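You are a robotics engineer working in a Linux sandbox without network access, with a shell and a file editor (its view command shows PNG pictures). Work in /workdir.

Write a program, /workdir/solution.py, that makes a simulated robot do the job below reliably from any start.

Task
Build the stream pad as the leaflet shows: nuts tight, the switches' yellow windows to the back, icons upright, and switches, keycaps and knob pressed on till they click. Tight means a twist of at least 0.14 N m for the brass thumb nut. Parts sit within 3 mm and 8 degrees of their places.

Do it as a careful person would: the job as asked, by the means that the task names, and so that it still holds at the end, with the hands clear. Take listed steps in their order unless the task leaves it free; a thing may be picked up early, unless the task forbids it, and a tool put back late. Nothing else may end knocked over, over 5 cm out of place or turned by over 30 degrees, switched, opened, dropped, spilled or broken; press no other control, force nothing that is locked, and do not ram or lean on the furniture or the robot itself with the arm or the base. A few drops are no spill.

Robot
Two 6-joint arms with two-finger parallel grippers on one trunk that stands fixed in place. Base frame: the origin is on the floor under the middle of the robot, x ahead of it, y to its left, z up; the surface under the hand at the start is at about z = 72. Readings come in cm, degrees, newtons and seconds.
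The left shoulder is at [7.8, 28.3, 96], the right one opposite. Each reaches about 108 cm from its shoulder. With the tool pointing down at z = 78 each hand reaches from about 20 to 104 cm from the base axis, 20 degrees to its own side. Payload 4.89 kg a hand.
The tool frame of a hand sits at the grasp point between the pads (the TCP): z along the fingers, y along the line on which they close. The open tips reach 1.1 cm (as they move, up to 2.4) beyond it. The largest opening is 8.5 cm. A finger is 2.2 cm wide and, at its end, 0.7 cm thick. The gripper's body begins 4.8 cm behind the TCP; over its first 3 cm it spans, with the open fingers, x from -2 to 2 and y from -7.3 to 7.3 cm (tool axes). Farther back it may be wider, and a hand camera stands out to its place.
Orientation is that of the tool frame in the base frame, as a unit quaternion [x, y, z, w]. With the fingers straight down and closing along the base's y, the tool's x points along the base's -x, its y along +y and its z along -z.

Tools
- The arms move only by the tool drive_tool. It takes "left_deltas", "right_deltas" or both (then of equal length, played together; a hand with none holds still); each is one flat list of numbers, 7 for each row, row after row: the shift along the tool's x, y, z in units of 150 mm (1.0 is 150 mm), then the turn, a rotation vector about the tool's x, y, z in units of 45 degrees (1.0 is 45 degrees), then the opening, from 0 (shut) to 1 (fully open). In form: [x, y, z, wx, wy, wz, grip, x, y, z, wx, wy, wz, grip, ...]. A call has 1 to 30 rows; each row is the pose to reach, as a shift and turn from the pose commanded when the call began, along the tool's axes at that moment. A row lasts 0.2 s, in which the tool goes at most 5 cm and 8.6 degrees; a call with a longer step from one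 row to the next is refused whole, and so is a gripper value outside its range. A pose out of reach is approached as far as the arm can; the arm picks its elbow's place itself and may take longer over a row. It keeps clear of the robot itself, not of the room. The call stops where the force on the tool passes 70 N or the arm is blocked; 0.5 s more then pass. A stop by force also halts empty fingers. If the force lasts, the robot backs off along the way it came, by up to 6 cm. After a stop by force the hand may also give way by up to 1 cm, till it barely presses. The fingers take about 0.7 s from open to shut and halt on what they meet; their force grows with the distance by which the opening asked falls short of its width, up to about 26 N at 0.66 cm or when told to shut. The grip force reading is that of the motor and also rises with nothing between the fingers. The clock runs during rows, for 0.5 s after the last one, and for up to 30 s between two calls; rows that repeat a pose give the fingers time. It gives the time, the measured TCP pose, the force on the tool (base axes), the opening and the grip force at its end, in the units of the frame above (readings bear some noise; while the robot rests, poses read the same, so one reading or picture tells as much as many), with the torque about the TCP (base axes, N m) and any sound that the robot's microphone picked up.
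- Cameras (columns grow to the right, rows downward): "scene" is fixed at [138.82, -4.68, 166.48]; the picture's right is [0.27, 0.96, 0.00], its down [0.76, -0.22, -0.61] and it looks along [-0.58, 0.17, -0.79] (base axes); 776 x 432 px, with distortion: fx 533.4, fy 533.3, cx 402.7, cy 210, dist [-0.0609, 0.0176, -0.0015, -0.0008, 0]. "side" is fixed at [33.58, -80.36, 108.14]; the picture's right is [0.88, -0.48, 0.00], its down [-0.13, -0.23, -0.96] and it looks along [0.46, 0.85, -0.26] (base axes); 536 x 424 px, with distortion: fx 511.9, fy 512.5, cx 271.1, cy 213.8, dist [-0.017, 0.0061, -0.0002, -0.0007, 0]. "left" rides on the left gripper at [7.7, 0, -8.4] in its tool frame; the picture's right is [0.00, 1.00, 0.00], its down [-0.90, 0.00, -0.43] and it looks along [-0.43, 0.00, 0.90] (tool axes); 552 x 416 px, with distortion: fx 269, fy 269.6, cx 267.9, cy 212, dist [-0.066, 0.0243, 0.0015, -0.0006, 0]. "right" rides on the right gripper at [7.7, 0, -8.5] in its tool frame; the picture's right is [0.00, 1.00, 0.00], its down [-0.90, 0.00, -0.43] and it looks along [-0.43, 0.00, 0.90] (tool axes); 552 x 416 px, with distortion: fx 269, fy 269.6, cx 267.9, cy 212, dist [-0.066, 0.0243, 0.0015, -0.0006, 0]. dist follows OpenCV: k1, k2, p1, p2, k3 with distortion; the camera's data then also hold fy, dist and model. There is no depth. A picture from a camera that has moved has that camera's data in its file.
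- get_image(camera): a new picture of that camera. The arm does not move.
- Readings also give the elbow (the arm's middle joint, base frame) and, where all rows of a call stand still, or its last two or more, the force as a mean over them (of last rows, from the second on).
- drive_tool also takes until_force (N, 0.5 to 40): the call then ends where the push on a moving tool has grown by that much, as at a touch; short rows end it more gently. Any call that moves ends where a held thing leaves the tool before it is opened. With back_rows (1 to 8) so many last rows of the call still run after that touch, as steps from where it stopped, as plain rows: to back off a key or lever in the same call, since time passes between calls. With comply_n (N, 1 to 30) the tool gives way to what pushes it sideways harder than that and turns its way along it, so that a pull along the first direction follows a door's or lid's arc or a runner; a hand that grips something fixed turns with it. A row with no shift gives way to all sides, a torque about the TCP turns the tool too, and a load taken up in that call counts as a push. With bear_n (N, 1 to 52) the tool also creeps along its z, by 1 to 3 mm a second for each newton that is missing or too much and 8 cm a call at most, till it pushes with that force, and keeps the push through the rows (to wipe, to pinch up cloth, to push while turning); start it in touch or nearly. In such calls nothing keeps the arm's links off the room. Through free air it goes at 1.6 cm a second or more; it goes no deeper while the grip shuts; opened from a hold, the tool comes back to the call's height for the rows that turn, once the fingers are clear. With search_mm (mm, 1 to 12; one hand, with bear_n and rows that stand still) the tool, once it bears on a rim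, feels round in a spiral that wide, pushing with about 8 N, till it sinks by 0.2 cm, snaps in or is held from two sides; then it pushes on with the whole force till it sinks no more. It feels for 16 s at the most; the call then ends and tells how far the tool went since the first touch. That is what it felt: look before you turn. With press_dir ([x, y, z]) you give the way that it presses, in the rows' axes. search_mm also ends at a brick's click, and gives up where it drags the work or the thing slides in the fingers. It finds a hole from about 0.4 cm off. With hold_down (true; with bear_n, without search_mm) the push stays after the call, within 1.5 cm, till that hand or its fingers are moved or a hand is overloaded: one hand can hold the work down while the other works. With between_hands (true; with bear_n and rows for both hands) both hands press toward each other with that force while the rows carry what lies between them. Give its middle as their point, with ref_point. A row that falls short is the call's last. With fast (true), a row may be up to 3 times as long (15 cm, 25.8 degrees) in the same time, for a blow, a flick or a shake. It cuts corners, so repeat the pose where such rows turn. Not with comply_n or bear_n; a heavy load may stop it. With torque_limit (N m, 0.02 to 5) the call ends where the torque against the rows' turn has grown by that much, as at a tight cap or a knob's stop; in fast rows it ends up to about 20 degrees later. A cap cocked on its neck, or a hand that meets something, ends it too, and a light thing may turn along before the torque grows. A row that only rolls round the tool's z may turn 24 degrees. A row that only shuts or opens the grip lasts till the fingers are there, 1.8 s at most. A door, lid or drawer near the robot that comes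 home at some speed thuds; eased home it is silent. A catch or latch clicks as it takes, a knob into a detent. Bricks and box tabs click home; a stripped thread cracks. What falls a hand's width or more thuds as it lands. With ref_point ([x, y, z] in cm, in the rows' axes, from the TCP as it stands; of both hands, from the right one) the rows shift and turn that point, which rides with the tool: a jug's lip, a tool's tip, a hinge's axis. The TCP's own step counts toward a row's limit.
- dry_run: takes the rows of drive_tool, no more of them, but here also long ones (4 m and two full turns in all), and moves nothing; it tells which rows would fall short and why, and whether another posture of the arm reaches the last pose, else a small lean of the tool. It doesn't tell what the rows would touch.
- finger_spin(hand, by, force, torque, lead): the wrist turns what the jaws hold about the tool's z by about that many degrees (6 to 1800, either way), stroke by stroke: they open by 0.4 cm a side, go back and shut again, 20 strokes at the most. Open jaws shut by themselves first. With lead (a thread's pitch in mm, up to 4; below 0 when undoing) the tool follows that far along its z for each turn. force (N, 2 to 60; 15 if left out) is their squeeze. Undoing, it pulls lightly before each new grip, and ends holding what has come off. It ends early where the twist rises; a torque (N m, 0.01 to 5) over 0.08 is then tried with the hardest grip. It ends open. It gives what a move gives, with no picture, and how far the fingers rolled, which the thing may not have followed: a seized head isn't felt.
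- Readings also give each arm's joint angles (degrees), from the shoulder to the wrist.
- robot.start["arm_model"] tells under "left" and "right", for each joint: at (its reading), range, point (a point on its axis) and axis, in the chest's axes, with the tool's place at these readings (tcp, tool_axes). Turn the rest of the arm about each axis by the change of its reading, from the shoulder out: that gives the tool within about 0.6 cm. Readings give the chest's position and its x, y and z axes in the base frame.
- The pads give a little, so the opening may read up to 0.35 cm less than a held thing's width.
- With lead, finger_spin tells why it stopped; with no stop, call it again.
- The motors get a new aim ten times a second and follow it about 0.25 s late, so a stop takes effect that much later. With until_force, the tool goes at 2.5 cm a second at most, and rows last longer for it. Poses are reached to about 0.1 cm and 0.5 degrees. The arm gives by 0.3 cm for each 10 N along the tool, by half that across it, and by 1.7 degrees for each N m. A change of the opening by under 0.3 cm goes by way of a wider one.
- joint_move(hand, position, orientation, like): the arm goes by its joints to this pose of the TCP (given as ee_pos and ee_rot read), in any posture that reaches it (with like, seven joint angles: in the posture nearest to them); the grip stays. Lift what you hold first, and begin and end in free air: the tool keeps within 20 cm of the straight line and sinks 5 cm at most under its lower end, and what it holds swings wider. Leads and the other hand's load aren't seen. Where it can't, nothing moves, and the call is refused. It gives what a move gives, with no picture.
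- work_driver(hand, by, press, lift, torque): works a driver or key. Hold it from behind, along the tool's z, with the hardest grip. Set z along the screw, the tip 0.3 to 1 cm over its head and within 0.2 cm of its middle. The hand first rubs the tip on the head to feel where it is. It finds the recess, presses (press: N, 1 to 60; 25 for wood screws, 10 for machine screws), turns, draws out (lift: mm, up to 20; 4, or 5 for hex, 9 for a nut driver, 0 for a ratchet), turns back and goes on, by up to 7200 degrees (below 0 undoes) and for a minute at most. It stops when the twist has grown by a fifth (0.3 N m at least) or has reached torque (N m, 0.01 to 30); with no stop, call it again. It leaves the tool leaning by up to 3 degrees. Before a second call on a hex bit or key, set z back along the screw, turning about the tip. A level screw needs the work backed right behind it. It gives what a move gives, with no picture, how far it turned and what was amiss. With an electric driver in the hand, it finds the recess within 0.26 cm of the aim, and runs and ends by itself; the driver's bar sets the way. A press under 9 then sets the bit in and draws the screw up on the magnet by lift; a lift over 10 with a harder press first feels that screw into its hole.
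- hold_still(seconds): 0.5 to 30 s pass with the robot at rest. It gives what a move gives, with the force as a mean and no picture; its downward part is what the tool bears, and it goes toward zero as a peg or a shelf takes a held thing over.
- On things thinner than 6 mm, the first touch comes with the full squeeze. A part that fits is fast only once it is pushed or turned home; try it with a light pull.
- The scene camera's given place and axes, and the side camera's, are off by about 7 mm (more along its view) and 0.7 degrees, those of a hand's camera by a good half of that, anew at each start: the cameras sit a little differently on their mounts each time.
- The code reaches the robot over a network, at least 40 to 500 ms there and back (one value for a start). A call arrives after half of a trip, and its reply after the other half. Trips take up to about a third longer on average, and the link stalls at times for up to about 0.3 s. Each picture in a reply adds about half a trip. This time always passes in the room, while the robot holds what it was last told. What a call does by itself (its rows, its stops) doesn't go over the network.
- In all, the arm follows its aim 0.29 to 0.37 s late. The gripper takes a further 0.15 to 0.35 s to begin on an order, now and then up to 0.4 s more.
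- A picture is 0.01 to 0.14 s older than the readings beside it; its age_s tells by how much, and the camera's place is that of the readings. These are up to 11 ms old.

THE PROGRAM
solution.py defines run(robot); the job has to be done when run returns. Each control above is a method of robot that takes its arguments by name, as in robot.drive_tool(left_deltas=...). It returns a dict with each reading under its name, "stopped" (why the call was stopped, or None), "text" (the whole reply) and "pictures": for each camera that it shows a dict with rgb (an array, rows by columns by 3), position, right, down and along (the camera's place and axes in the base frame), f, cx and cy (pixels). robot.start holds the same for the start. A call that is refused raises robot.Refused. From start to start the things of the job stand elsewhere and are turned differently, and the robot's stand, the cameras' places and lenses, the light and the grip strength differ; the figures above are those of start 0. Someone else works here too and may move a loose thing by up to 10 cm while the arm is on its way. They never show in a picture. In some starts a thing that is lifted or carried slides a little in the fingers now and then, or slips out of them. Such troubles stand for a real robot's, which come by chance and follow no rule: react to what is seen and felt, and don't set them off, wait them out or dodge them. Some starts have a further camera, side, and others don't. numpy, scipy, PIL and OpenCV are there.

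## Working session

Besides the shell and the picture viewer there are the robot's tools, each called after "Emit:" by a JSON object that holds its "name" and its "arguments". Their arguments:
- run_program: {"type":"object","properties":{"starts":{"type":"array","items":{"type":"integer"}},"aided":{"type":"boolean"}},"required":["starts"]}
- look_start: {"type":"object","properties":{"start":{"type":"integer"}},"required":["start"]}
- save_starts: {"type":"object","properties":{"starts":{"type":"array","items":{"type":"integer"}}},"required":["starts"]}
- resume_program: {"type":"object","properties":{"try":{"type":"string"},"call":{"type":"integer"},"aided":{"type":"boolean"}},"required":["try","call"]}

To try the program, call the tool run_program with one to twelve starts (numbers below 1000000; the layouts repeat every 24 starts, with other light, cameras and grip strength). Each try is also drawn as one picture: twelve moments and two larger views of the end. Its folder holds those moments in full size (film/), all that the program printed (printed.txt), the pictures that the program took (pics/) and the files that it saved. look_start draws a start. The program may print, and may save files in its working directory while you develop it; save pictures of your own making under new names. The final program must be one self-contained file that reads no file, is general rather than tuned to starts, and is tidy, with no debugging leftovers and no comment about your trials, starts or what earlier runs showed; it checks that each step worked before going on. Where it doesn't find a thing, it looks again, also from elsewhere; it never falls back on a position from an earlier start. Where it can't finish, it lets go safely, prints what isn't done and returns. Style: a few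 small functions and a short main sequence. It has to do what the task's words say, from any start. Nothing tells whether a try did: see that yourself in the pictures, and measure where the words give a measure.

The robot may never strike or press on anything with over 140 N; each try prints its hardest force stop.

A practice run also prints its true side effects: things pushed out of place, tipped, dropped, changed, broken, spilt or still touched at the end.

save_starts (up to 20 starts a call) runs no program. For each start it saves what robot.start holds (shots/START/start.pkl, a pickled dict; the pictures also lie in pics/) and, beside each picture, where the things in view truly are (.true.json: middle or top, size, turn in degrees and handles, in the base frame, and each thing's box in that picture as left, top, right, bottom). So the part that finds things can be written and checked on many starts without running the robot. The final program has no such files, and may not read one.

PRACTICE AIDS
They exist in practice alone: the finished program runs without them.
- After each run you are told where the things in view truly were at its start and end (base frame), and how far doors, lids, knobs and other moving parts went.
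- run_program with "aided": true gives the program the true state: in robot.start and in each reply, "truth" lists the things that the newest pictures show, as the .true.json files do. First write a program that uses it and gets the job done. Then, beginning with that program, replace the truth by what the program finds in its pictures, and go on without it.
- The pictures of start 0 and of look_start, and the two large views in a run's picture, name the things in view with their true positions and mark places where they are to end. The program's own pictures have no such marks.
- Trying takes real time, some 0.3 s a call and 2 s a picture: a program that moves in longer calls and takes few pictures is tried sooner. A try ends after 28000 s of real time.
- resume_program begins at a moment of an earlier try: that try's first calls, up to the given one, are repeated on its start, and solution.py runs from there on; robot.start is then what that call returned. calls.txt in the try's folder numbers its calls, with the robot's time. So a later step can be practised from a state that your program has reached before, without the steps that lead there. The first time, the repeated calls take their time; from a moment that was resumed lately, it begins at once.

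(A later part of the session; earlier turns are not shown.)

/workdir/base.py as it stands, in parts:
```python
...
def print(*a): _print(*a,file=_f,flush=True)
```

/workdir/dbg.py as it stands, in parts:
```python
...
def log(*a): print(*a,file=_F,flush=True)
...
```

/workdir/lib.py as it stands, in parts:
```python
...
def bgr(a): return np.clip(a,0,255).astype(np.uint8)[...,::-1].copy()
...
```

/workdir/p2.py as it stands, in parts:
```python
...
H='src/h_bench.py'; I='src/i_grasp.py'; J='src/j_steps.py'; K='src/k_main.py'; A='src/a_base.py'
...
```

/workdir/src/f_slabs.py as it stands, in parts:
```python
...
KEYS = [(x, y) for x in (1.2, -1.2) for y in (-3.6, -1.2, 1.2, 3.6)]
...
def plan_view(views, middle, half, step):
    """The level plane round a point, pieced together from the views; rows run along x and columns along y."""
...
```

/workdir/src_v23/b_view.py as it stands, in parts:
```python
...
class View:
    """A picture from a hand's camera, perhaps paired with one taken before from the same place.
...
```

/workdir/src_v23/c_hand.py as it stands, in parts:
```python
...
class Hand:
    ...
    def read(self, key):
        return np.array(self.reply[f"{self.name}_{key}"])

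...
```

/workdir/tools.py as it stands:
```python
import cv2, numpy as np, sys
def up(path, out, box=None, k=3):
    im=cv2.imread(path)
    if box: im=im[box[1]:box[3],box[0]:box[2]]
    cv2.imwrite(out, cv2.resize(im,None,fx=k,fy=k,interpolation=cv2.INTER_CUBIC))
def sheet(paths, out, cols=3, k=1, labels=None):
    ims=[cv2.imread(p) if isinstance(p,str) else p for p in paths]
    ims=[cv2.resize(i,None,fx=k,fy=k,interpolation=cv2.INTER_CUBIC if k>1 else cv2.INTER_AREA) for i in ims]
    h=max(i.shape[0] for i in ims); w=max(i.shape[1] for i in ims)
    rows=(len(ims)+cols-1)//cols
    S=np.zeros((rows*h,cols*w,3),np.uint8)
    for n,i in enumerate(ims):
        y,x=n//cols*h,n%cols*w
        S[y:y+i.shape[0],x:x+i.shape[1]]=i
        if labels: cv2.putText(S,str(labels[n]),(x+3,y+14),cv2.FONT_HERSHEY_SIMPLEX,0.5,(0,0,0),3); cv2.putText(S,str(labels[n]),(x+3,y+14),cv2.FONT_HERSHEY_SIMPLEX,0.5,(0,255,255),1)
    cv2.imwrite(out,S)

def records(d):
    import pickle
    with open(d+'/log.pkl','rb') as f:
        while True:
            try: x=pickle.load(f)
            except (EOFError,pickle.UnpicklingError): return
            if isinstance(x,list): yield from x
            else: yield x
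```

```bash
cd /workdir; grep -a -v 'level.*free' runs/031_start63*/log.txt | awk '/===== green/{p=1} p' | grep -av 'locate\|! change\|pic' | cut -c1-170 | sed -n 1,64p; cat t36.py; for d in runs/031_*; do echo $d $(awk '/===== last/{p=1} p&&/! sits/{printf "%s %s %s; ",$3,$4,$NF}' $d/log.txt) $(cat $d/printed.txt | head -2); done
```

```text
! ===== green (-1.2, 3.6)
! checkpoint 744
745 ! l t1301  [68.67 -0.87 79.03] F [ 0.3 -0.4 -0.4] w 8.48 
747   l t1304  [69.33  0.01 79.2 ] F [ 0.1  0.1 -0.3] w 8.48 
! found green [68.6  -0.01 72.79] tilt 30 yaw -4 score 3.5
! bring in left [0.   0.   2.34] 2.8 tool y z [ 0.07  1.    0.    0.41 -0.03 -0.91] end -5.824106973721019 room 0.28
749 ! l t1308  [67.67 -0.09 78.01] F [-0.7  0.5  0.6] w 2.86 
750   l t1309  [67.73 -0.01 76.76] F [-0.3 -0.1  0.8] w 2.86 
752 ! l t1311 {'until_force': 4} [67.55 -0.01 75.12] F [-0.8 -0.2  0. ] w 2.86 
753   l t1312  [67.71  0.05 75.01] F [-0.2  0.4  0.5] w 2.86 
754 ! l t1313  [67.71  0.04 75.04] F [0.  0.4 0.3] w 1.63 
755   l t1314  [67.71  0.02 77.45] F [-0.4  0.4  0.9] w 1.63 
756   l t1316  [74.9   1.33 78.39] F [-0.9  0.3  0.2] w 1.63 
757   l t1317  [74.72  1.59 76.72] F [ 0.1  0.9 -0.3] w 1.63 
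758 ! l t1320 {'until_force': 2} [74.69  1.6  75.73] F [-0.6 -0.4  0.3] w 1.63 STOP
759 ! l t1322  [74.69  1.6  75.73] F [-0.9  0.   0.2] w 3.1 
760   l t1322  [74.78  1.68 78.66] F [-0.1 -0.6 -0.7] w 3.1 
761 ! l t1324  [74.57  0.7  79.86] F [-0.5 -0.8 -0.8] w 8.52 
763   l t1327  [75.    1.72 79.88] F [ 0.5  0.2 -0.7] w 8.52 
! found green [74.34  1.65 73.32] tilt 0 yaw -1 score 3.5
765 ! l t1329  [74.41  1.67 78.96] F [ 1.1  0.5 -0.5] w 3.1 
766   l t1330  [74.44  1.49 77.77] F [-0.2  0.2  0.2] w 3.1 
768 ! l t1332 {'until_force': 4} [74.41  1.63 76.02] F [ 0.1  0.1 -0.7] w 3.1 
769   l t1333  [74.35  1.57 75.93] F [ 0.8 -0.5 -0.6] w 3.1 
770 ! l t1334  [74.35  1.57 75.92] F [-0.4  0.4 -0.4] w 1.55 
771   l t1335  [74.35  1.44 78.41] F [-0.2  0.5  0.1] w 1.55 
772   l t1336  [74.34  1.57 82.83] F [ 0.2 -0.5  0. ] w 1.55 
773   l t1338  [79.74 20.52 83.12] F [ 1.  -0.2  0.1] w 1.55 
774   l t1339  [79.82 20.19 80.79] F [-0.2  0.1 -0.3] w 1.55 
! hold 0.05 2.46 2.46
! pad 0.67 [-0.01 -0.    0.  ] 0.41
776   l t1340  [79.72 20.11 79.53] F [-0.1  0.2 -0.2] w 1.55 
777   l t1341  [79.78 20.18 79.53] F [ 0.1  0.7 -1. ] w 1.55 
778 ! l t1343 {'until_force': 2.5} [79.78 20.15 79.14] F [ 0.9 -0.5 -0.8] w 1.55 
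! height [ 0.03 -0.06  0.27] 0
779 ! l t1345  [79.78 20.15 79.14] F [-0.5 -0.8  0.4] w 1.91 
780   l t1346  [79.78 20.17 82.19] F [-0.4 -0.1  0.6] w 1.91 
781 ! l t1348  [80.97 15.36 83.05] F [ 0.5  0.9 -0.2] w 8.51 
783   l t1350  [79.78 17.   83.04] F [ 0.9  0.7 -0.1] w 8.51 
785   l t1352  [81.77 17.59 83.2 ] F [ 0.  -0.6  0. ] w 8.51 
! pad 0.77 [-0.06 -0.01  0.  ] 0.32
! sits green 3.21 [-0.   -0.04  0.  ] 0.1
787 ! l t1354  [79.81 20.21 81.17] F [-0.1 -0.6 -0.4] w 0.02 
788   l t1355  [79.86 20.22 80.09] F [ 0.   0.  -0.1] w 0.02 
789 ! l t1358 {'until_force': 8} [79.87 20.2  79.19] F [0.1 0.9 1.4] w 0.02 STOP heard: snap, pop
! pressed green (-1.2, 3.6) 8 [ 0.08 -0.02 -0.19] unlatched 1
790   l t1359  [79.75 20.25 81.05] F [ 0.4 -0.6 -0.4] w 0.02 
791   l t1360  [79.88 17.73 80.36] F [-0.3  0.1 -0.7] w 0.02 
792   l t1360  [79.76 17.81 79.49] F [-0.3  0.1  0.3] w 0.02 
793   l t1361  [79.8  17.9  79.36] F [ 1.2  0.  -0.5] w 0.02 
794 ! l t1364 {'until_force': 8} [79.86 17.87 78.6 ] F [-0.9 -0.1  0.7] w 0.02 STOP
! pressed switch (-1.2, 1.2) 8 [ 0.05  0.05 -0.07] unlatched 1
795   l t1365  [79.83 17.81 80.36] F [ 0.8 -0.4  0.1] w 0.02 
796   l t1367  [79.78 13.18 80.66] F [-0.2 -0.3  0.4] w 0.02 
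797   l t1369  [79.89 12.84 79.37] F [ 0.   0.2 -0.4] w 0.02 
798   l t1370  [79.86 13.   79.33] F [ 0.6 -0.3  0.2] w 0.02 
799 ! l t1372 {'until_force': 8} [79.85 13.02 78.61] F [0.2 0.4 1.2] w 0.02 STOP
! pressed switch (-1.2, -3.6) 8 [ 0.02  0.   -0.06] unlatched 1
800   l t1373  [79.82 13.16 80.34] F [ 0.1  0.8 -1. ] w 0.02 
801   l t1375  [79.9  20.31 81.22] F [-0.7  0.4 -0.4] w 0.02 
802   l t1376  [79.83 20.11 80.03] F [ 1.6 -0.3  0.7] w 0.02 
803   l t1376  [79.73 20.17 80.18] F [ 0.6 -0.2 -0.3] w 0.02 
804 ! l t1380 {'until_force': 15} [79.7  20.2  79.13] F [-0.9 -0.8 12.9] w 0.02 
! pressed green (-1.2, 3.6) 15 [-0.09 -0.02 -0.25] unlatched 1
from lib import *
import glob,re,sys
ims=[];lab=[]
for d in sys.argv[1:]:
    pics=[];n=0
    for l in records(d):
        if l['tag']=='state': M=l['mounts']
        if 'pic' in l: pics=pics[-2:]+[l]
        if l['tag']=='sits' and l['kind'] in('blue','knob'):
            V=[View(p['pic'],M[p['cam']]) for p in pics]; p,R=l['seat']
            c=p-R@(*(KEYS[6] if l['kind']=='blue' else KEYS[0]),0); c[2]=p[2]+(.475 if l['kind']=='blue' else .3)
            ims.append(bgr(plan_view(V[:1],c,(3.5,6),.03)[::-1,::-1]*120)); lab.append(d[-2:]+l['kind'])
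sheet(ims,'tmp/a.png',4,1,lab)
runs/031_start62 nut 3.91 0.0; nut 3.49 0.0; yellow 3.04 0.4; orange 2.59 0.9; red 2.68 0.8; purple 3.20 0.8; green 2.69 0.9; blue 2.71 0.8; pink 3.30 0.6; knob 1.66 0.0;
runs/031_start63 TimeoutError: wall cap
runs/031_start65 nut 4.54 0.0; nut 4.19 0.0; yellow 2.95 0.3; orange 2.62 0.6; red 2.77 0.0; purple 2.95 1.5; green 2.81 0.9; blue 2.76 0.7; pink 3.00 0.2; knob 1.54 0.0;
runs/031_start66 nut 3.50 0.0; nut 3.80 0.0; yellow 3.12 0.2; orange 2.76 0.2; red 2.73 1.7; purple 3.17 0.2; green 2.72 0.8; blue 2.84 1.9; pink 3.24 0.3; knob 2.05 0.0;
runs/031_start68 nut 3.48 0.0; nut 3.97 0.0; yellow 2.88 0.2; orange 2.26 0.5; red 2.65 0.6; purple 3.11 0.4; green 2.61 0.4; blue 2.69 0.9; pink 3.13 0.6; knob 1.66 0.0;
runs/031_start69 nut 4.20 0.0; nut 4.06 0.0; yellow 3.13 1.2; orange 2.92 1.5; red 2.94 0.5; purple 3.24 0.2; green 2.98 0.3; blue 2.94 0.4; pink 3.26 0.6; knob 1.93 0.0;
runs/031_start71 nut 4.22 0.0; nut 3.98 0.0; yellow 3.12 0.1; orange 2.71 0.2; red 2.69 0.0; purple 2.96 0.2; green 2.76 0.7; blue 2.71 0.7; pink 3.20 0.5; knob 1.66 0.0;
runs/031_start77 nut 3.84 0.0; nut 4.42 0.0; yellow 3.20 1.0; orange 2.90 0.4; red 2.98 0.2; purple 3.29 1.0; green 3.06 0.9; blue 3.11 1.4; pink 3.17 1.6; knob 1.81 0.0;
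runs/031_start78 nut 3.41 0.0; nut 3.99 0.0; yellow 3.19 0.9; orange 2.38 1.5; red 2.62 0.3; purple 3.08 1.5; green 2.65 0.7; blue 2.81 3.0; pink 3.23 0.5; knob 2.08 0.0;
runs/031_start80 nut 4.00 0.0; nut 4.11 0.0; yellow 3.03 0.7; orange 2.53 0.8; red 2.81 0.1; purple 3.09 0.6; green 2.81 0.3; blue 2.84 2.7; pink 3.06 0.2; knob 1.87 0.0;
runs/031_start82 nut 3.91 0.0; nut 4.16 0.0; yellow 3.26 0.4; orange 2.53 1.1; red 2.61 0.7; purple 3.21 0.0; green 2.85 0.1; blue 2.91 0.0; pink 3.30 0.4; knob 1.91 0.0;
runs/031_start84 nut 3.63 0.0; nut 4.13 0.0; yellow 3.06 1.7; orange 2.46 1.3; red 2.67 1.1; purple 3.01 1.1; green 2.68 1.0; blue 2.76 1.6; pink 3.22 0.9; knob 2.01 0.0;
```

```bash
cd /workdir; grep -a -c 'pic.*heard' runs/031_*/log.txt | tr '\n' ' '; cat > t68.py <<'E'
import glob,re,collections,numpy as np
C=collections.Counter(); H=collections.defaultdict(list)
for d in sorted(glob.glob('runs/02[2-7]_*')+glob.glob('runs/03*')):
    L=open(d+'/log.txt',errors='ignore').read().split('\n'); job='';bad=False
    for i,l in enumerate(L):
        if '=====' in l: job=l.split()[2]; bad=False
        if 'TROUBLE' in l and 'click' in l: bad=True
        m=re.match(r'! pressed (\w+) \(.*?\) (\d+) \[(.*?)\]',l)
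        if m and not bad:
            k=m[1] if m[1] in('switch','knob') else 'cap'; h=(re.findall('heard: (.*)',L[i-1]) or [''])[0].strip()
            C[k,int(m[2]),h,'STOP' in L[i-1]]+=1; H[k,h].append(np.array(m[3].split(),float))
        if 'pop' in l and 'heard' in l and d>'runs/027' and not bad: print(d[5:],job,l[:110])
for k in sorted(C): print(k,C[k])
for k in H: print(k,np.round(np.mean(H[k],0),2),np.round(np.std(H[k],0),2))
E
python3 t68.py
```

```text
runs/031_start62/log.txt:0 runs/031_start63/log.txt:0 runs/031_start65/log.txt:0 runs/031_start66/log.txt:0 runs/031_start68/log.txt:0 runs/031_start69/log.txt:0 runs/031_start71/log.txt:0 runs/031_start77/log.txt:0 runs/031_start78/log.txt:0 runs/031_start80/log.txt:0 runs/031_start82/log.txt:0 runs/031_start84/log.txt:0 027_start14 blue 1400 ! r t2321  [74.19 13.02 78.81] F [ 2.2 -0.3  0.1] w 1.64  heard: pop, snap
027_start14 blue 1401 ! r t2322  [74.12 12.86 81.31] F [-0.1  0.  -0.8] w 1.64  heard: pop
027_start24 switch 685 ! r t1360  [74.84  2.55 77.94] F [-0.2  0.5 -0.3] w 1.8  heard: pop
027_start24 green 1496 ! l t2585  [74.64  5.18 81.27] F [-0.9  1.3  0.3] w 1.5  heard: pop
027_start49 pink 1046 ! r t1684  [74.49  6.94 81.12] F [-0.2 -0.1  0.3] w 1.57  heard: pop
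027_start50 red 819 ! l t1394  [77.79  6.37 80.7 ] F [ 0.  -0.1  0.5] w 1.72  heard: pop
027_start50 blue 1130 ! r t1807  [74.83  2.71 79.18] F [-0.4 -0.6  5.7] w 0.0  heard: pop, snap
027_start50 blue 1146 ! r t1835  [74.24  3.13 79.5 ] F [-6.3 -1.7  7.5] w 0.0  heard: pop
027_start50 blue 1161 ! l t1860  [74.25  1.93 79.38] F [-2.6  0.9  6.1] w 0.0  heard: pop
027_start53 yellow 1375 ! l t2286  [72.39 -4.63 79.4 ] F [ 3.3 -2.2  2.7] w 0.0  heard: pop, snap
030_start50 blue 1151 ! r t1877  [74.58  2.2  79.06] F [-2.5 -1.2  9.1] w 1.79  heard: pop
030_start52 purple 969 ! l t1616  [69.56  5.3  79.02] F [ 0.  -0.5 -0.8] w 2.1  heard: pop
030_start56 orange 814 ! l t1676  [71.51  7.85 78.94] F [0.9 0.2 2.9] w 2.13  heard: pop
030_start56 orange 847 ! l t1736  [71.55  7.82 77.55] F [1.7 0.5 2.9] w 0.95  heard: pop
030_start56 orange 949 ! l t1905  [68.94 22.74 77.96] F [ 0.9 -0.1 -0.5] w 1.8  heard: pop
030_start57 orange 735 ! l t1670  [77.26  2.94 81.61] F [-0.2  0.3 -0.4] w 1.5  heard: pop
030_start57 purple 965 ! l t2091  [74.76  0.25 81.51] F [-0.9 -0.5  0.6] w 1.52  heard: pop
030_start57 pink 1229 ! l t2564  [74.71 -2.3  79.05] F [-1.7  0.3  2. ] w 1.65  heard: pop
030_start57 pink 1286 ! l t2665  [75.2  -2.31 81.04] F [-0.7  0.7  0.4] w 1.61  heard: pop
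031_start63 green 789 ! l t1358 {'until_force': 8} [79.87 20.2  79.19] F [0.1 0.9 1.4] w 0.02 STOP heard: snap, pop
('cap', 8, 'snap', True) 235
('cap', 8, 'snap hardest press of base, trunk or arm so far: 80 N stops so far: 1', True) 7
('cap', 8, 'snap, pop', True) 1
('cap', 15, '', False) 1
('cap', 24, '', False) 1
('knob', 8, 'snap', True) 25
('knob', 8, 'snap hardest press of base, trunk or arm so far: 80 N stops so far: 1', True) 1
('switch', 8, '', False) 10
('switch', 8, '', True) 20
('switch', 8, 'snap', False) 11
('switch', 8, 'snap', True) 265
('switch', 15, '', False) 7
('switch', 15, '', True) 11
('switch', 24, '', False) 8
('switch', 24, '', True) 6
('switch', 'snap') [ 0.03 -0.01 -0.2 ] [0.08 0.08 0.25]
('switch', '') [ 0.01 -0.02  0.17] [0.09 0.07 0.69]
('cap', 'snap') [ 0.01 -0.   -0.21] [0.06 0.07 0.02]
('knob', 'snap') [-0.01 -0.01 -0.3 ] [0.06 0.07 0.14]
('cap', 'snap hardest press of base, trunk or arm so far: 80 N stops so far: 1') [-0.   -0.01 -0.2 ] [0.03 0.06 0.02]
('knob', 'snap hardest press of base, trunk or arm so far: 80 N stops so far: 1') [-0.02  0.08 -0.23] [0. 0. 0.]
('cap', 'snap, pop') [ 0.08 -0.02 -0.19] [0. 0. 0.]
('cap', '') [-0.02 -0.06 -0.26] [0.07 0.04 0.02]
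```

```bash
cd /workdir; cat > t69.py <<'E'
from lib import *
ims=[];lab=[]
for d in sys.argv[1:]:
    pics=[];last=None
    for l in records(d):
        if l['tag']=='state': M=l['mounts']
        if 'pic' in l: pics=pics[-2:]+[l]
        if l['tag']=='sits' and l['kind']=='knob': last=pics,l['seat']
    if not last: continue
    V=[View(p['pic'],M[p['cam']]) for p in last[0]]; p,R=last[1]
    c=p-R@(*KEYS[0],0); c[2]=p[2]+.7
    ims.append(bgr(plan_view(V[1:2],c,(4.2,9.3),.04)[::-1,::-1]*120)); lab.append(d[-3:])
sheet(ims,'tmp/a.png',3,1,lab)
E
OMP_NUM_THREADS=1 python3 t69.py runs/031_*; for s in 82 69; do grep -a -B22 -m1 "blue doesn't sit right\|switch doesn't sit right" runs/031_start$s/log.txt | grep -a '!' | cut -c1-150; done
```

```text
! hold 0.05 1.70 1.70
! pad 0.61 [0.02 0.   0.  ] -1.66
1215 ! l t2289 {'until_force': 2.5} [74.64  8.04 79.23] F [ 0.8  0.9 -0.6] w 1.49 
! height [-0.04 -0.02  0.21] 0
1216 ! l t2290  [74.67  8.02 79.5 ] F [0.8 0.3 2.5] w 0.01 
! slipped over the seat
1217 ! l t2292  [74.66  8.03 79.42] F [-0.7  0.2  0.7] w 0.53 
1219 ! l t2296  [75.63  5.5  83.16] F [-0.1  0.1 -1.1] w 8.52 
! locate 0.46 [75.79  6.75 74.43] [ 0.    0.   -1.39]
! pad 0.66 [0.01 0.02 0.  ] -1.66
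! sits blue 1.87 [-1.14  0.07  0.  ] 101.3
! TROUBLE the blue doesn't sit right [76.76  7.7  83.06] 
497 ! r t1014 {'until_force': 4} [ 92.6  -31.78  76.15] F [0.4 0.4 0.3] w 2.87 
499 ! r t1016  [ 92.63 -31.79  76.04] F [-0.3 -0.6  0.5] w 1.4 
502 ! r t1022  [74.31 -2.17 82.85] F [ 0.1  0.  -0.3] w 0.01 STOP stopped in row 12 (right hand): the held thing left the tool; the commanded pose is 
! trouble while holding
! slipped over the seat
503 ! r t1024  [74.32 -2.18 82.85] F [1.3 0.4 1. ] w 0.6 
! locate 0.47 [75.88  1.49 74.46] [ 0.    0.   -2.64]
! pad 0.76 [-0.04  0.06  0.  ] -2.63
! sits switch -0.05 [ 1.34 -0.54  0.  ] 114.6
! TROUBLE the switch doesn't sit right [76.91  2.27 82.99] 
```

View /workdir/tmp/a.png

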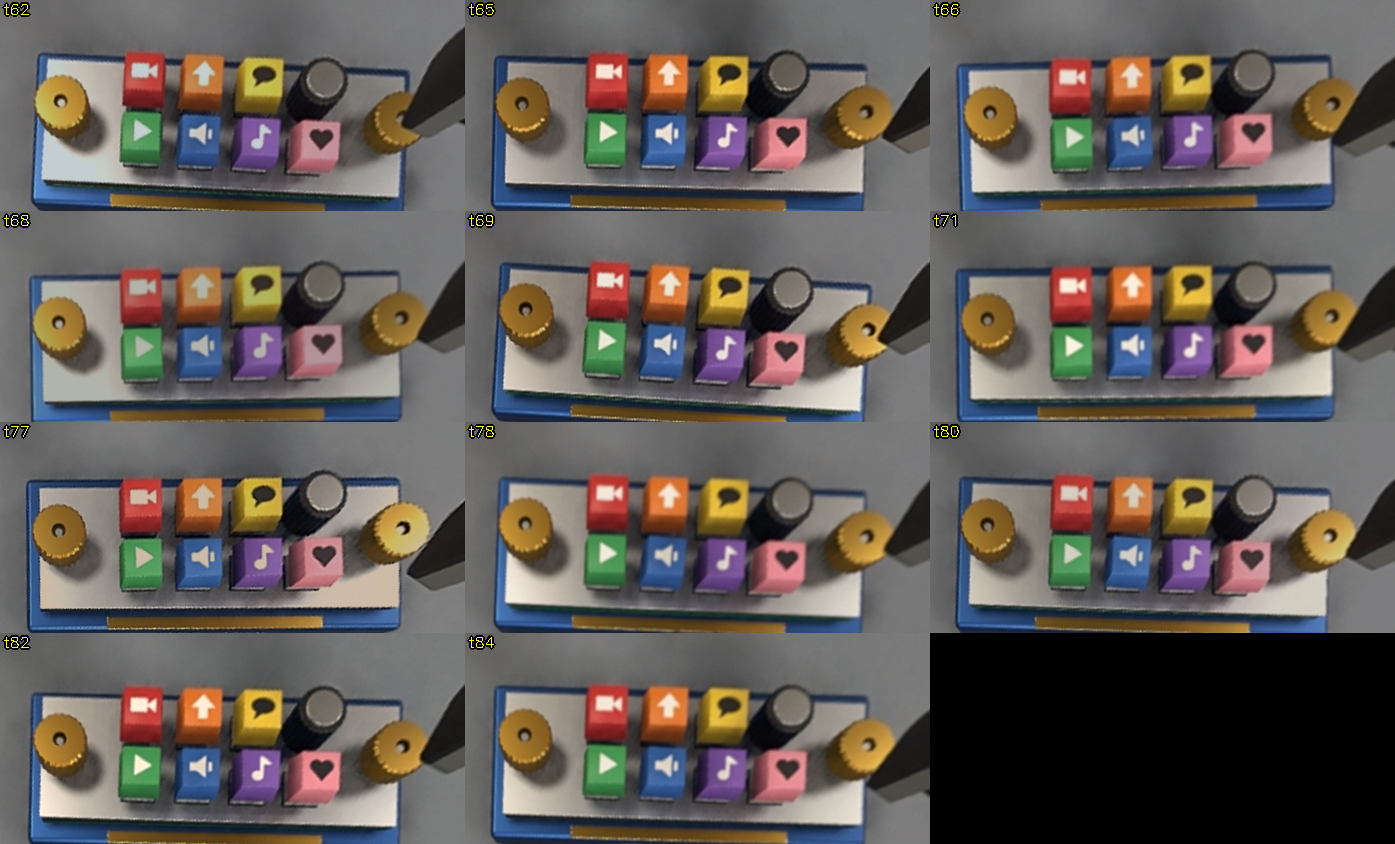

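```bash
cd /workdir && ls src && wc -l src/* && cat mk.sh && cat src/j_steps.py
```

```text
a_base.py
b_view.py
c_hand.py
d_shapes.py
e_fit.py
f_slabs.py
g_detect.py
h_bench.py
i_grasp.py
j_steps.py
k_main.py
   68 src/a_base.py
   67 src/b_view.py
  143 src/c_hand.py
  108 src/d_shapes.py
  140 src/e_fit.py
  164 src/f_slabs.py
   92 src/g_detect.py
  313 src/h_bench.py
  176 src/i_grasp.py
  263 src/j_steps.py
   76 src/k_main.py
 1610 total
#!/bin/bash
# usage: mk.sh [experiment.py] [rundir call] -> solution.py with the development harness
cd /workdir
python3 - "$2" "$3" > tmp/arm.py <<'P'
import pickle,sys
print('_ARM=',pickle.load(open('shots/0/start.pkl','rb'))['arm_model'])
from tools import records
print('_RESUME=',pickle.dumps([l for l in records('runs/'+sys.argv[1]) if l['tag']=='check' and l['n']==int(sys.argv[2])][0]) if sys.argv[1] else None)
P
cat src/*.py ${1:-e0.py} tmp/arm.py dbg.py > solution.py; python3 -m py_compile solution.py; python3 undefined.py; date


# ---------------------------------------------------------------- the steps of the leaflet

EXACTLY_OVER = (0.05, 0.05, 0.15)
# Where round its aim a keycap or the knob is tried on its stem.
NUDGES = [np.zeros(3), *(turn(np.outer((0, 180, 90, 270, 45, 225, 135, 315), Z)) @ (0.14 * X))]


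def stacked(bench, slab):
    """The pose of the next layer on the pad."""
    place, axes = bench.poses[CASE]
    return place + (bench.stack + slab.thickness) * Z, axes


def lies_at(pose, place, within):
    """Whether a layer with that pose lies flat, at a place's height and within that distance of it."""
    offset = pose[0] - place
    return np.linalg.norm(offset[:2]) < within and abs(offset[2]) < 0.25 and angle_between(pose[1][:, 2], Z) < 2.5


def layer_grasps(bench, slab, pose, sag):
    """Yields the grasps across a layer that reach a little below its lower edge, each with its worth.

    Where that edge lies on the board, the tool leans: only the corners of the fingertips can catch it there.
    """
    below, boxes = slab.thickness + sag + 0.3, bench.boxes(slab)
    pitches = (-40, 30) if pose[0][2] - below < bench.level + 0.1 else (0,)
    for pitch, aside, opening in itertools.product(pitches, (0, 2, -2, 4, -4, 5.5, -5.5), (7, 6.1)):
        tool = tool_axes(90, pitch)
        corner = np.array([-1.1 * np.sign(tool[2, 0].round(3)), 0, tip_reach(5.4)])
        grasp = Grasp(bench.left, corner + tool.T @ (0, aside, below), tool.T, opening)
        gaps = [room(bench, grasp, (pose[0] + lift * Z, pose[1]), boxes, opening) for lift in (0.45, 0.1)]
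        if bench.within_reach(bench.left, *grasp.tool_for(*bench.berth(slab))):
            yield np.minimum(gaps, 0.3) @ (4, 2) + 0.2 * opening - 0.15 * abs(aside), grasp


def take_layer(bench, slab):
    place, axes = pose = bench.poses[slab]
    squared = place, turn(swing(axes[:, 0], axes[:, 0] * (1, 1, 0))) @ axes
    grasp, = bench.pick(list(layer_grasps(bench, slab, squared, abs(axes[2, 0]) * slab.half[0])), place, 7)
    log("! take layer", grasp.offset, grasp.opening, grasp.axes[2])
    pick_up(bench, grasp, squared, lambda view: refine([view], slab, pose, reaches=(2,))[0] > 0.15, (3.5, 5.8))
    del bench.poses[slab]
    grasp.hand.load = [(*grasp.offset + grasp.axes @ (x, y, 0), 0.4) for x in (-2.5, 0, 2.5) for y in range(-8, 9, 2)]
    return grasp


def lower_layer(bench, slab, grasp):
    """Bring the held layer in over the case's end and lower it over the studs. Returns whether it went."""
    hand, (place, axes) = grasp.hand, grasp.tool_for(*stacked(bench, slab))
    bench.go(hand, place + bench.poses[CASE][1] @ (0, 17, 3.5), axes)
    for _ in range(3):
        place, axes = grasp.tool_for(*stacked(bench, slab))
        bench.go(hand, place + 3.5 * Z, axes)
        view = hand.look()
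        (place, axes), tool = grasp.held_at(*view.tool), view.tool[1]
        fits = [refine([view], slab, (place + shift * axes[:, 1], axes), tool.T, tool.T[1:], (8, 3, 1.5))
                for shift in ticks(2.5, 0.6)]
        share, held = max(fits, key=lambda fit: fit[0])
        log("! in hand", round(share, 2), tool.T @ (held[0] - place), turn_vector(held[1] @ axes.T))
        if share < 0.3:
            return False
        grasp.offset, grasp.axes = tool.T @ (held[0] - view.tool[0]), tool.T @ held[1]
        place, axes = grasp.tool_for(*stacked(bench, slab))
        hand.settle(place + 2.3 * Z, axes, EXACTLY_OVER)
        hand.feel(-2.5 * Z, 5)
        log("! height", hand.place - place)
        if hand.place[2] > place[2] + 0.8:
            hand.search()
            log("! height", hand.place - place)
        if hand.place[2] < place[2] + 0.8:
            return True
    return False


def carry_layer(bench, slab, to_pad):
    """Lay a layer on the pad or, if it isn't to go there or won't, on its rails. Then see how it lies."""
    grasp, went = take_layer(bench, slab), False
    hand = grasp.hand
    try:
        went = to_pad and lower_layer(bench, slab, grasp)
        if not went:
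            place, axes = grasp.tool_for(*bench.berth(slab))
            bench.go(hand, place + 2.5 * Z, axes)
            hand.feel(-3 * Z, 3)
    finally:
        place, axes = grasp.held_at(hand.place, hand.axes)
        height = (stacked(bench, slab) if went else bench.berth(slab))[0][2]
        bench.poses[slab] = np.r_[place[:2], height], turn(heading(axes) * Z)
    hand.let_go(6.8 - hand.width, 4)
    bench.locate(slab)


def lay(bench, slab):
    """Put a layer on the pad and see that it lies flat there. One that has fallen goes back on its rails first."""
    bench.locate(slab)
    if not lies_at(bench.poses[slab], stacked(bench, slab)[0], 1.5):
        if not lies_at(bench.poses[slab], bench.berth(slab)[0], 3):
            carry_layer(bench, slab, to_pad=False)
        bench.locate(CASE)
        carry_layer(bench, slab, to_pad=True)
    if not lies_at(bench.poses[slab], stacked(bench, slab)[0], 1.5):
        raise Trouble("the layer doesn't lie flat on the pad")
    place, axes = bench.poses.pop(slab)
    bench.poses[CASE] = np.r_[place[:2], bench.poses[CASE][0][2]], turn(heading(axes) * Z)
    bench.layers.append(slab)


def has_slid(grasp, part, view):
    """Whether the held part shows anywhere else between the fingers than where it was gripped."""
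    (place, axes), shifts = grasp.held_at(*view.tool), ticks(0.61, 0.05)
    places = place + np.outer(shifts, view.tool[1][:, 0])
    scores = Sight(view, place, shaded=True).score(part.shape, places, np.tile(axes, (len(shifts), 1, 1)))
    log("! hold %.2f %.2f %.2f" % (shifts[scores.argmax()], scores.max(), scores[abs(shifts) < 0.17].max()))
    keep("hold", kind=part.kind, expected=(place, axes))
    return scores.max() > scores[abs(shifts) < 0.17].max() + 0.15


def lower_onto(bench, part, grasp, spot, spin):
    """Lower the held part into the mouth of its seat. It isn't pushed home, since the fingers could tug it out again."""
    hand, (rim, depth), is_top = grasp.hand, APPROACHES[part.kind], part.kind not in ("nut", "switch")
    width = hand.width

    def seated_tool():
        seat = bench.seat(part.kind, spot)
        return grasp.tool_for(seat.place, seat.axes @ spin)

    def is_in():
        log("! height", hand.place - place, bench.unlatched)
        if hand.width < width - 0.3:
            hand.load = []
            raise Slip("it slipped out of the fingers")
        if is_top and bench.unlatched > 0:
            raise Trouble("a switch popped out")
        return hand.place[2] < place[2] + (rim + depth) / 2

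    place, axes = seated_tool()
    bench.go(hand, place + (rim + 1.6) * Z, axes)
    view = hand.look()
    if has_slid(grasp, part, view):
        raise Trouble("it slid in the fingers")
    bench.track_pad([view])
    place, axes = seated_tool()
    for aside in NUDGES if is_top else NUDGES[:1]:
        hand.settle(place + aside + (rim + 0.25) * Z, axes, EXACTLY_OVER)
        hand.sink(place + aside + depth * Z, 5 if part.kind == "switch" else 2.5)
        if is_in():
            return
        if is_top:
            hand.rise(0.3)
    if not is_top:
        hand.search()
    if not is_in():
        raise Trouble(f"the {part.kind} won't go in")


def bring_to_seat(bench, kind, spot):
    """Fetch a part and lower it onto the pad. Returns the hand, which still holds it."""
    if CASE not in bench.records:
        bench.records[CASE] = bench.survey(CASE), bench.poses[CASE]
    part, grasp, spin = fetch(bench, kind, spot)
    try:
        lower_onto(bench, part, grasp, spot, spin)
    except Trouble:
        log("! trouble while holding")
        if grasp.hand.load:
            set_down(bench, part, grasp)
        raise
    return grasp.hand


def screw_on(bench, spot):
    """Put a nut on a stud and spin it down till the twist asked for is reached."""
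    hand = bring_to_seat(bench, "nut", spot)
    hand.let_go(1, 0)
    hand.settle(np.r_[hand.place[:2], bench.seat("nut", spot).place[2] + tip_reach(2.2) + 0.3], hand.axes, 0.06)
    tight = any("rose to the torque" in hand.call("finger_spin", hand=hand.name, by=1200, lead=0.8, torque=0.2)
                for _ in range(5))
    hand.let_go(0.5)
    if not tight:
        raise Trouble("the nut doesn't get tight")
    bench.fitted["nut", spot] = 0
    del bench.records[CASE]


def press(bench, kind, spot, force):
    """Press on a part with the left hand's shut fingertips."""
    hand, seat = bench.left, bench.seat(kind, spot)
    place = seat.place + (seat.shape.height / 2 + tip_reach(0)) * Z
    turns = [tool_axes(heading(seat.axes) + yaw) for yaw in (0, 90, 180, 270)]
    axes = max(turns, key=lambda axes: 9 * hand.reaches(place, axes) + np.trace(axes.T @ hand.axes))
    hand.opening = 0
    bench.go(hand, place + 1.8 * Z, axes)
    hand.settle(place + 0.7 * Z, axes, 0.1)
    hand.feel(-(1.1 + 0.035 * force + bench.fitted[kind, spot]) * Z, force, 0.15)
    log("! pressed", kind, spot, force, hand.place - place, "unlatched", bench.unlatched)
    hand.move(place + 1.8 * Z)


def click_home(bench):
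    """Press the loose parts on the pad, and if need be the bare switches again, till all have been heard to click."""
    for force in (8, 15, 24):
        topmost = {spot: kind for kind, spot in bench.fitted}
        jobs = [(kind, spot) for spot, kind in topmost.items() if kind == "switch" or bench.fitted[kind, spot]]
        for job in sorted(jobs, key=lambda job: -bench.fitted[job]):
            unlatched = bench.unlatched
            if unlatched > 0:
                press(bench, *job, force)
            if bench.unlatched < unlatched or unlatched <= 0:
                bench.fitted[job] = 0
    if bench.unlatched > 0:
        raise Trouble("a part on the pad doesn't click")


def askew(views, seat):
    """By how much the part on a seat is turned from its proper way; infinite if the views don't show it there."""
    score, place, axes = fit_upright([Sight(view, seat.place) for view in views], seat.shape, seat.place)
    angle = abs(wrap(heading(axes) - heading(seat.axes))) * seat.shape.square
    log("! sits", seat.kind, "%.2f" % score, place - seat.place, "%.1f" % angle)
    keep("sits", kind=seat.kind, seat=(seat.place, seat.axes))
    return angle if score > 0.5 * LEAST_SCORE[seat.kind] and seat.distance(place) < 0.4 else np.inf


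def check_seat(bench, kind, spot):
    """See that the loose part on a seat is the right way round. Returns the views."""
    views = bench.survey(CASE)
    if kind != "switch" and bench.unlatched > 1:
        raise Trouble("a switch popped out")
    if askew(views, bench.seat(kind, spot)) > (6.5 if kind in ICONS else 25):
        raise Trouble(f"the {kind} doesn't sit right")
    return views


def release(bench, hand, kind):
    """Let go of a part on its seat. A finger that would open against a keycap is raised over it first."""
    gap = clearance(bench.fixtures(), gripper_spheres(hand.width + 0.4), hand.place, hand.axes)
    if kind in ICONS and gap < 0.06:
        hand.settle(hand.place + (0.1 - gap) * Z, hand.axes, (0.07, 0.07, 0.04))
        log("! raised %.2f ->  %.2f" % (gap, clearance(bench.fixtures(), gripper_spheres(hand.width + 0.4), hand.place, hand.axes)))
    hand.let_go(0.4)


def plug_in(bench, kind, spot):
    """Put a part on its seat and see that it sits right. A keycap or the knob is also pressed home."""
    if kind != "switch":
        click_home(bench)
    try:
        release(bench, bring_to_seat(bench, kind, spot), kind)
    except Slip:
        if bench.seat(kind, spot).distance(bench.busy.place) > 1:
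            raise
        log("! slipped over the seat")
        bench.busy.let_go(0.6)
    bench.fitted[kind, spot] = 0.15
    try:
        views = check_seat(bench, kind, spot)
        if kind != "switch":
            click_home(bench)
    except Trouble:
        del bench.fitted[kind, spot]
        raise
    bench.records[CASE] = views, bench.poses[CASE]
```

```bash
cd /workdir && cat src/k_main.py && cat dbg.py && ls
```

```text
# ---------------------------------------------------------------- the job

# Within the front row, the order leaves the fingers a free pair of sides on all keycaps but one.
KEYCAPS = [("yellow", KEYS[1]), ("orange", KEYS[2]), ("red", KEYS[3]),
           ("purple", KEYS[5]), ("green", KEYS[7]), ("blue", KEYS[6]), ("pink", KEYS[4])]


def inspect(bench):
    """Look the finished pad over."""
    views, topmost = bench.locate(CASE), {spot: kind for kind, spot in bench.fitted}
    bench.track_pad(views)
    faults = [kind for spot, kind in topmost.items() if askew(views, bench.seat(kind, spot)) > 8]
    if faults or bench.unlatched > 0:
        raise Failure(f"{bench.unlatched} parts haven't clicked; out of place: {', '.join(faults) or 'none'}")


STEPS = [("finding the parts", Bench.set_up),
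         ("circuit board", lay, CIRCUIT), ("foam", lay, FOAM), ("plate", lay, PLATE),
         *[("thumb nut", screw_on, stud) for stud in STUDS],
         *[("switch", plug_in, "switch", key) for _, key in KEYCAPS],
         *[(f"{colour} keycap", plug_in, colour, key) for colour, key in KEYCAPS],
         ("knob", plug_in, "knob", KEYS[0]), ("last check", inspect)]


def put_down(hand):
    """Lower what a hand may still hold till it rests on something, and let it go."""
    if hand.load:
        hand.feel(-12 * Z, 3, 0.45)
        hand.let_go(1.5)


def recover(bench):
    """After a trouble, clear the pad and the holder of stray parts and look at everything anew."""
    put_down(bench.busy)
    if CASE in bench.records:
        for slab in (CASE, HOLDER):
            for _ in range(3):
                part = bench.stray(slab)
                if not part:
                    break
                bring_in(bench, part, rough=part.tilt > 10 or part.score < LEAST_SCORE[part.kind])
        bench.take_stock(bench.scan())


def persist(bench, step, *arguments):
    """Do a step, and try again if it goes wrong or a fit or a plan finds nothing to go on."""
    for attempt in range(14):
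        try:
            if attempt:
                recover(bench)
            return step(bench, *arguments)
        except (Trouble, ValueError) as trouble:
            log("! TROUBLE", trouble, bench.busy.place, _tb.format_exc() if isinstance(trouble, ValueError) else "")
            bench.mishaps.append(bench.busy.place + tip_reach(2) * bench.busy.axes[:, 2])
            reason = trouble
    raise Failure(reason)


def withdraw(bench):
    for hand in bench.hands:
        with contextlib.suppress(Trouble):
            put_down(hand)
            bench.park(hand)


def run(robot):
    bench = Bench(robot)
    for number, (_, *step) in enumerate(STEPS):
        try:
            persist(bench, *step)
        except Failure as failure:
            print(f"Stopped: {failure}. Not done: {', '.join(name for name, *_ in STEPS[number:])}.")
            break
    withdraw(bench)


# ==== development harness
import pickle as _pickle, time as _time, traceback as _tb
np.set_printoptions(suppress=True,precision=2,linewidth=220)
_F=open('log.txt','w'); _P=open('log.pkl','wb'); _T0=_time.time(); _CAP=globals().get('_CAP',4500); _OFFSET=globals().get('_OFFSET',0)
def log(*a): print(*a,file=_F,flush=True)
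def keep(tag,**k): _pickle.dump(dict(tag=tag,**k),_P); _P.flush()
def _pack(v): return dict(v.__dict__,rgb=cv2.imencode('.jpg',v.rgb,[cv2.IMWRITE_JPEG_QUALITY,97,cv2.IMWRITE_JPEG_SAMPLING_FACTOR,cv2.IMWRITE_JPEG_SAMPLING_FACTOR_444])[1],before=None)
def _unpack(d):
    v=View.__new__(View); v.__dict__.update(d,rgb=cv2.imdecode(d['rgb'],1)); return v
class Spy:
    def __init__(s,robot):
        s._r=robot; s.start=robot.start; s.Refused=robot.Refused; s.last=robot.start; s.n=0; s.truth=robot.start.get('truth'); s.w={}
        if 'arm_model' not in s.start or 'left_ee_pos' not in s.start:
            s.n=1; s.start={**robot.hold_still(seconds=.5),'arm_model':robot.start.get('arm_model') or _ARM}
    def __getattr__(s,name):
        def call(**k):
            if _time.time()-_T0>_CAP: raise TimeoutError('wall cap')
            r=getattr(s._r,name)(**k); s.n+=1
            if name=='get_image':
                s.truth=r.get('truth')
                keep('pic',n=s.n,cam=k['camera'],pic=r['pictures'][k['camera']],truth=s.truth,r={a:b for a,b in s.last.items() if a not in('pictures','truth','text')}); log(s.n,'pic',k['camera'],*[l for l in r['text'].split('\n') if 'heard' in l])
            elif name!='dry_run':
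                s.last=r
                h=k.get('hand') or ('left' if 'left_deltas' in k else 'right')
                extra=[l[:130] for l in r['text'].split('\n') if not l.startswith(('t:','left_','right_','chest')) and 'joints allow' not in l and 'changed by as much' not in l]
                opts={a:b for a,b in k.items() if not a.endswith('deltas') and a not in('fast','hand')}
                F=np.array(r[h+'_contact_force']); w=r[h+'_grip_width']
                mark='!' if extra or opts or r['stopped'] or np.linalg.norm(F)>3 or abs(w-s.w.get(h,w))>.05 else ' '
                s.w[h]=w
                log(s.n,mark,h[0],'t%.0f'%r['t'],opts or '',np.array(r[h+'_ee_pos']),'F',F,'w',w,'STOP' if r['stopped'] else '',*extra)
            return r
        return call
def truths(robot,cam='scene'):
    robot.get_image(camera=cam); t=robot.truth; return (t['things'] if isinstance(t,dict) else t) or []
_run=run
def run(robot):
    try: _run(Spy(robot))
    except Exception:
        log('! '+_tb.format_exc()); print(_tb.format_exc().splitlines()[-1])
    finally:
        log('! wall %.0f cpu %.0f'%(_time.time()-_T0,_time.process_time()))
def checkpoint(b):
    names={globals()[n]:n for n in 'BOARD CASE HOLDER TRAY CIRCUIT FOAM PLATE'.split()}
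    keep('check',n=b.left.robot.n,done=_DONE[0],poses={names[s]:p for s,p in b.poses.items()},loose=[(p.kind,p.place,p.axes,p.score) for p in b.loose],fitted=dict(b.fitted),records={names[s]:([_pack(v) for v in V],p) for s,(V,p) in b.records.items()},layers=[names[s] for s in b.layers],
         hands={h.name:dict(mount=h.mount.copy(),bias=h.bias,biases=list(h.biases),opening=h.opening,clicks=h.clicks) for h in b.hands},busy=b.busy.name,mishaps=list(b.mishaps))
    log('! checkpoint',b.left.robot.n)
def restore(b):
    if not _RESUME: return False
    c=_pickle.loads(_RESUME)
    b.poses={globals()[n]:p for n,p in c['poses'].items()}; b.loose=[Part(*p) for p in c['loose']]; b.mishaps=c.get('mishaps',[]); b.layers=[globals()[n] for n in c['layers']]
    b.fitted=c['fitted'] if isinstance(c['fitted'],dict) else {(k,tuple(s)):0 for k,s in c['fitted']}
    b.records={globals()[n]:([_unpack(v) for v in V],p) for n,(V,p) in c.get('records',{}).items()}
    for h in b.hands: h.__dict__.update(c['hands'][h.name])
    b.busy=getattr(b,c['busy']); b.left.robot.n+=c['n']+_OFFSET
    _DONE[0]=c['done']
    return True
_DONE=[0]; _COUNT=[0]; _persist0=persist
def persist(bench,step,*a):
    k=_COUNT[0]; _COUNT[0]+=1
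    if k==0 and restore(bench): keep('state',mounts={h.name:h.mount.copy() for h in bench.hands})
    if k<_DONE[0]: return
    log('! =====',STEPS[k][0].split()[0],*[x for x in a if isinstance(x,tuple)])
    if k: checkpoint(bench)
    try: _persist0(bench,step,*a)
    except Failure as f: log('! Failure:',f); raise
    _DONE[0]=k+1
    if k==0: keep('state',mounts={h.name:h.mount.copy() for h in bench.hands})
__pycache__
base.py
dbg.py
e0.py
e1.py
e2.py
e21.py
e22.py
e23.py
e24.py
e25.py
e26.py
e27.py
e28.py
e3.py
e30.py
e31.py
e4.py
ed.py
inject.py
last.sh
lib.py
mk.sh
p1.py
p2.py
p3.py
p4.py
p5.py
p6.py
p7.py
p8.py
p9.py
pics
rep.sh
runs
shots
solution.py
src
src_v18
src_v19
src_v20
src_v21
src_v21_pre
src_v22
src_v23
src_v23pre
start0
t1.py
t10.py
t11.py
t12.py
t13.py
t14.py
t15.py
t16.py
t17.py
t18.py
t19.py
t2.py
t20.py
t21.py
t22.py
t23.py
t24.py
t25.py
t26.py
t27.py
t28.py
t29.py
t3.py
t30.py
t31.py
t32.py
t33.py
t34.py
t35.py
t36.py
t37.py
t38.py
t39.py
t4.py
t40.py
t41.py
t5.py
t50.py
t51.py
t52.py
t53.py
t54.py
t55.py
t6.py
t60.py
t61.py
t62.py
t63.py
t64.py
t65.py
t66.py
t67.py
t68.py
t69.py
t7.py
t8.py
t9.py
tmp
tools.py
undefined.py
vis.py
```

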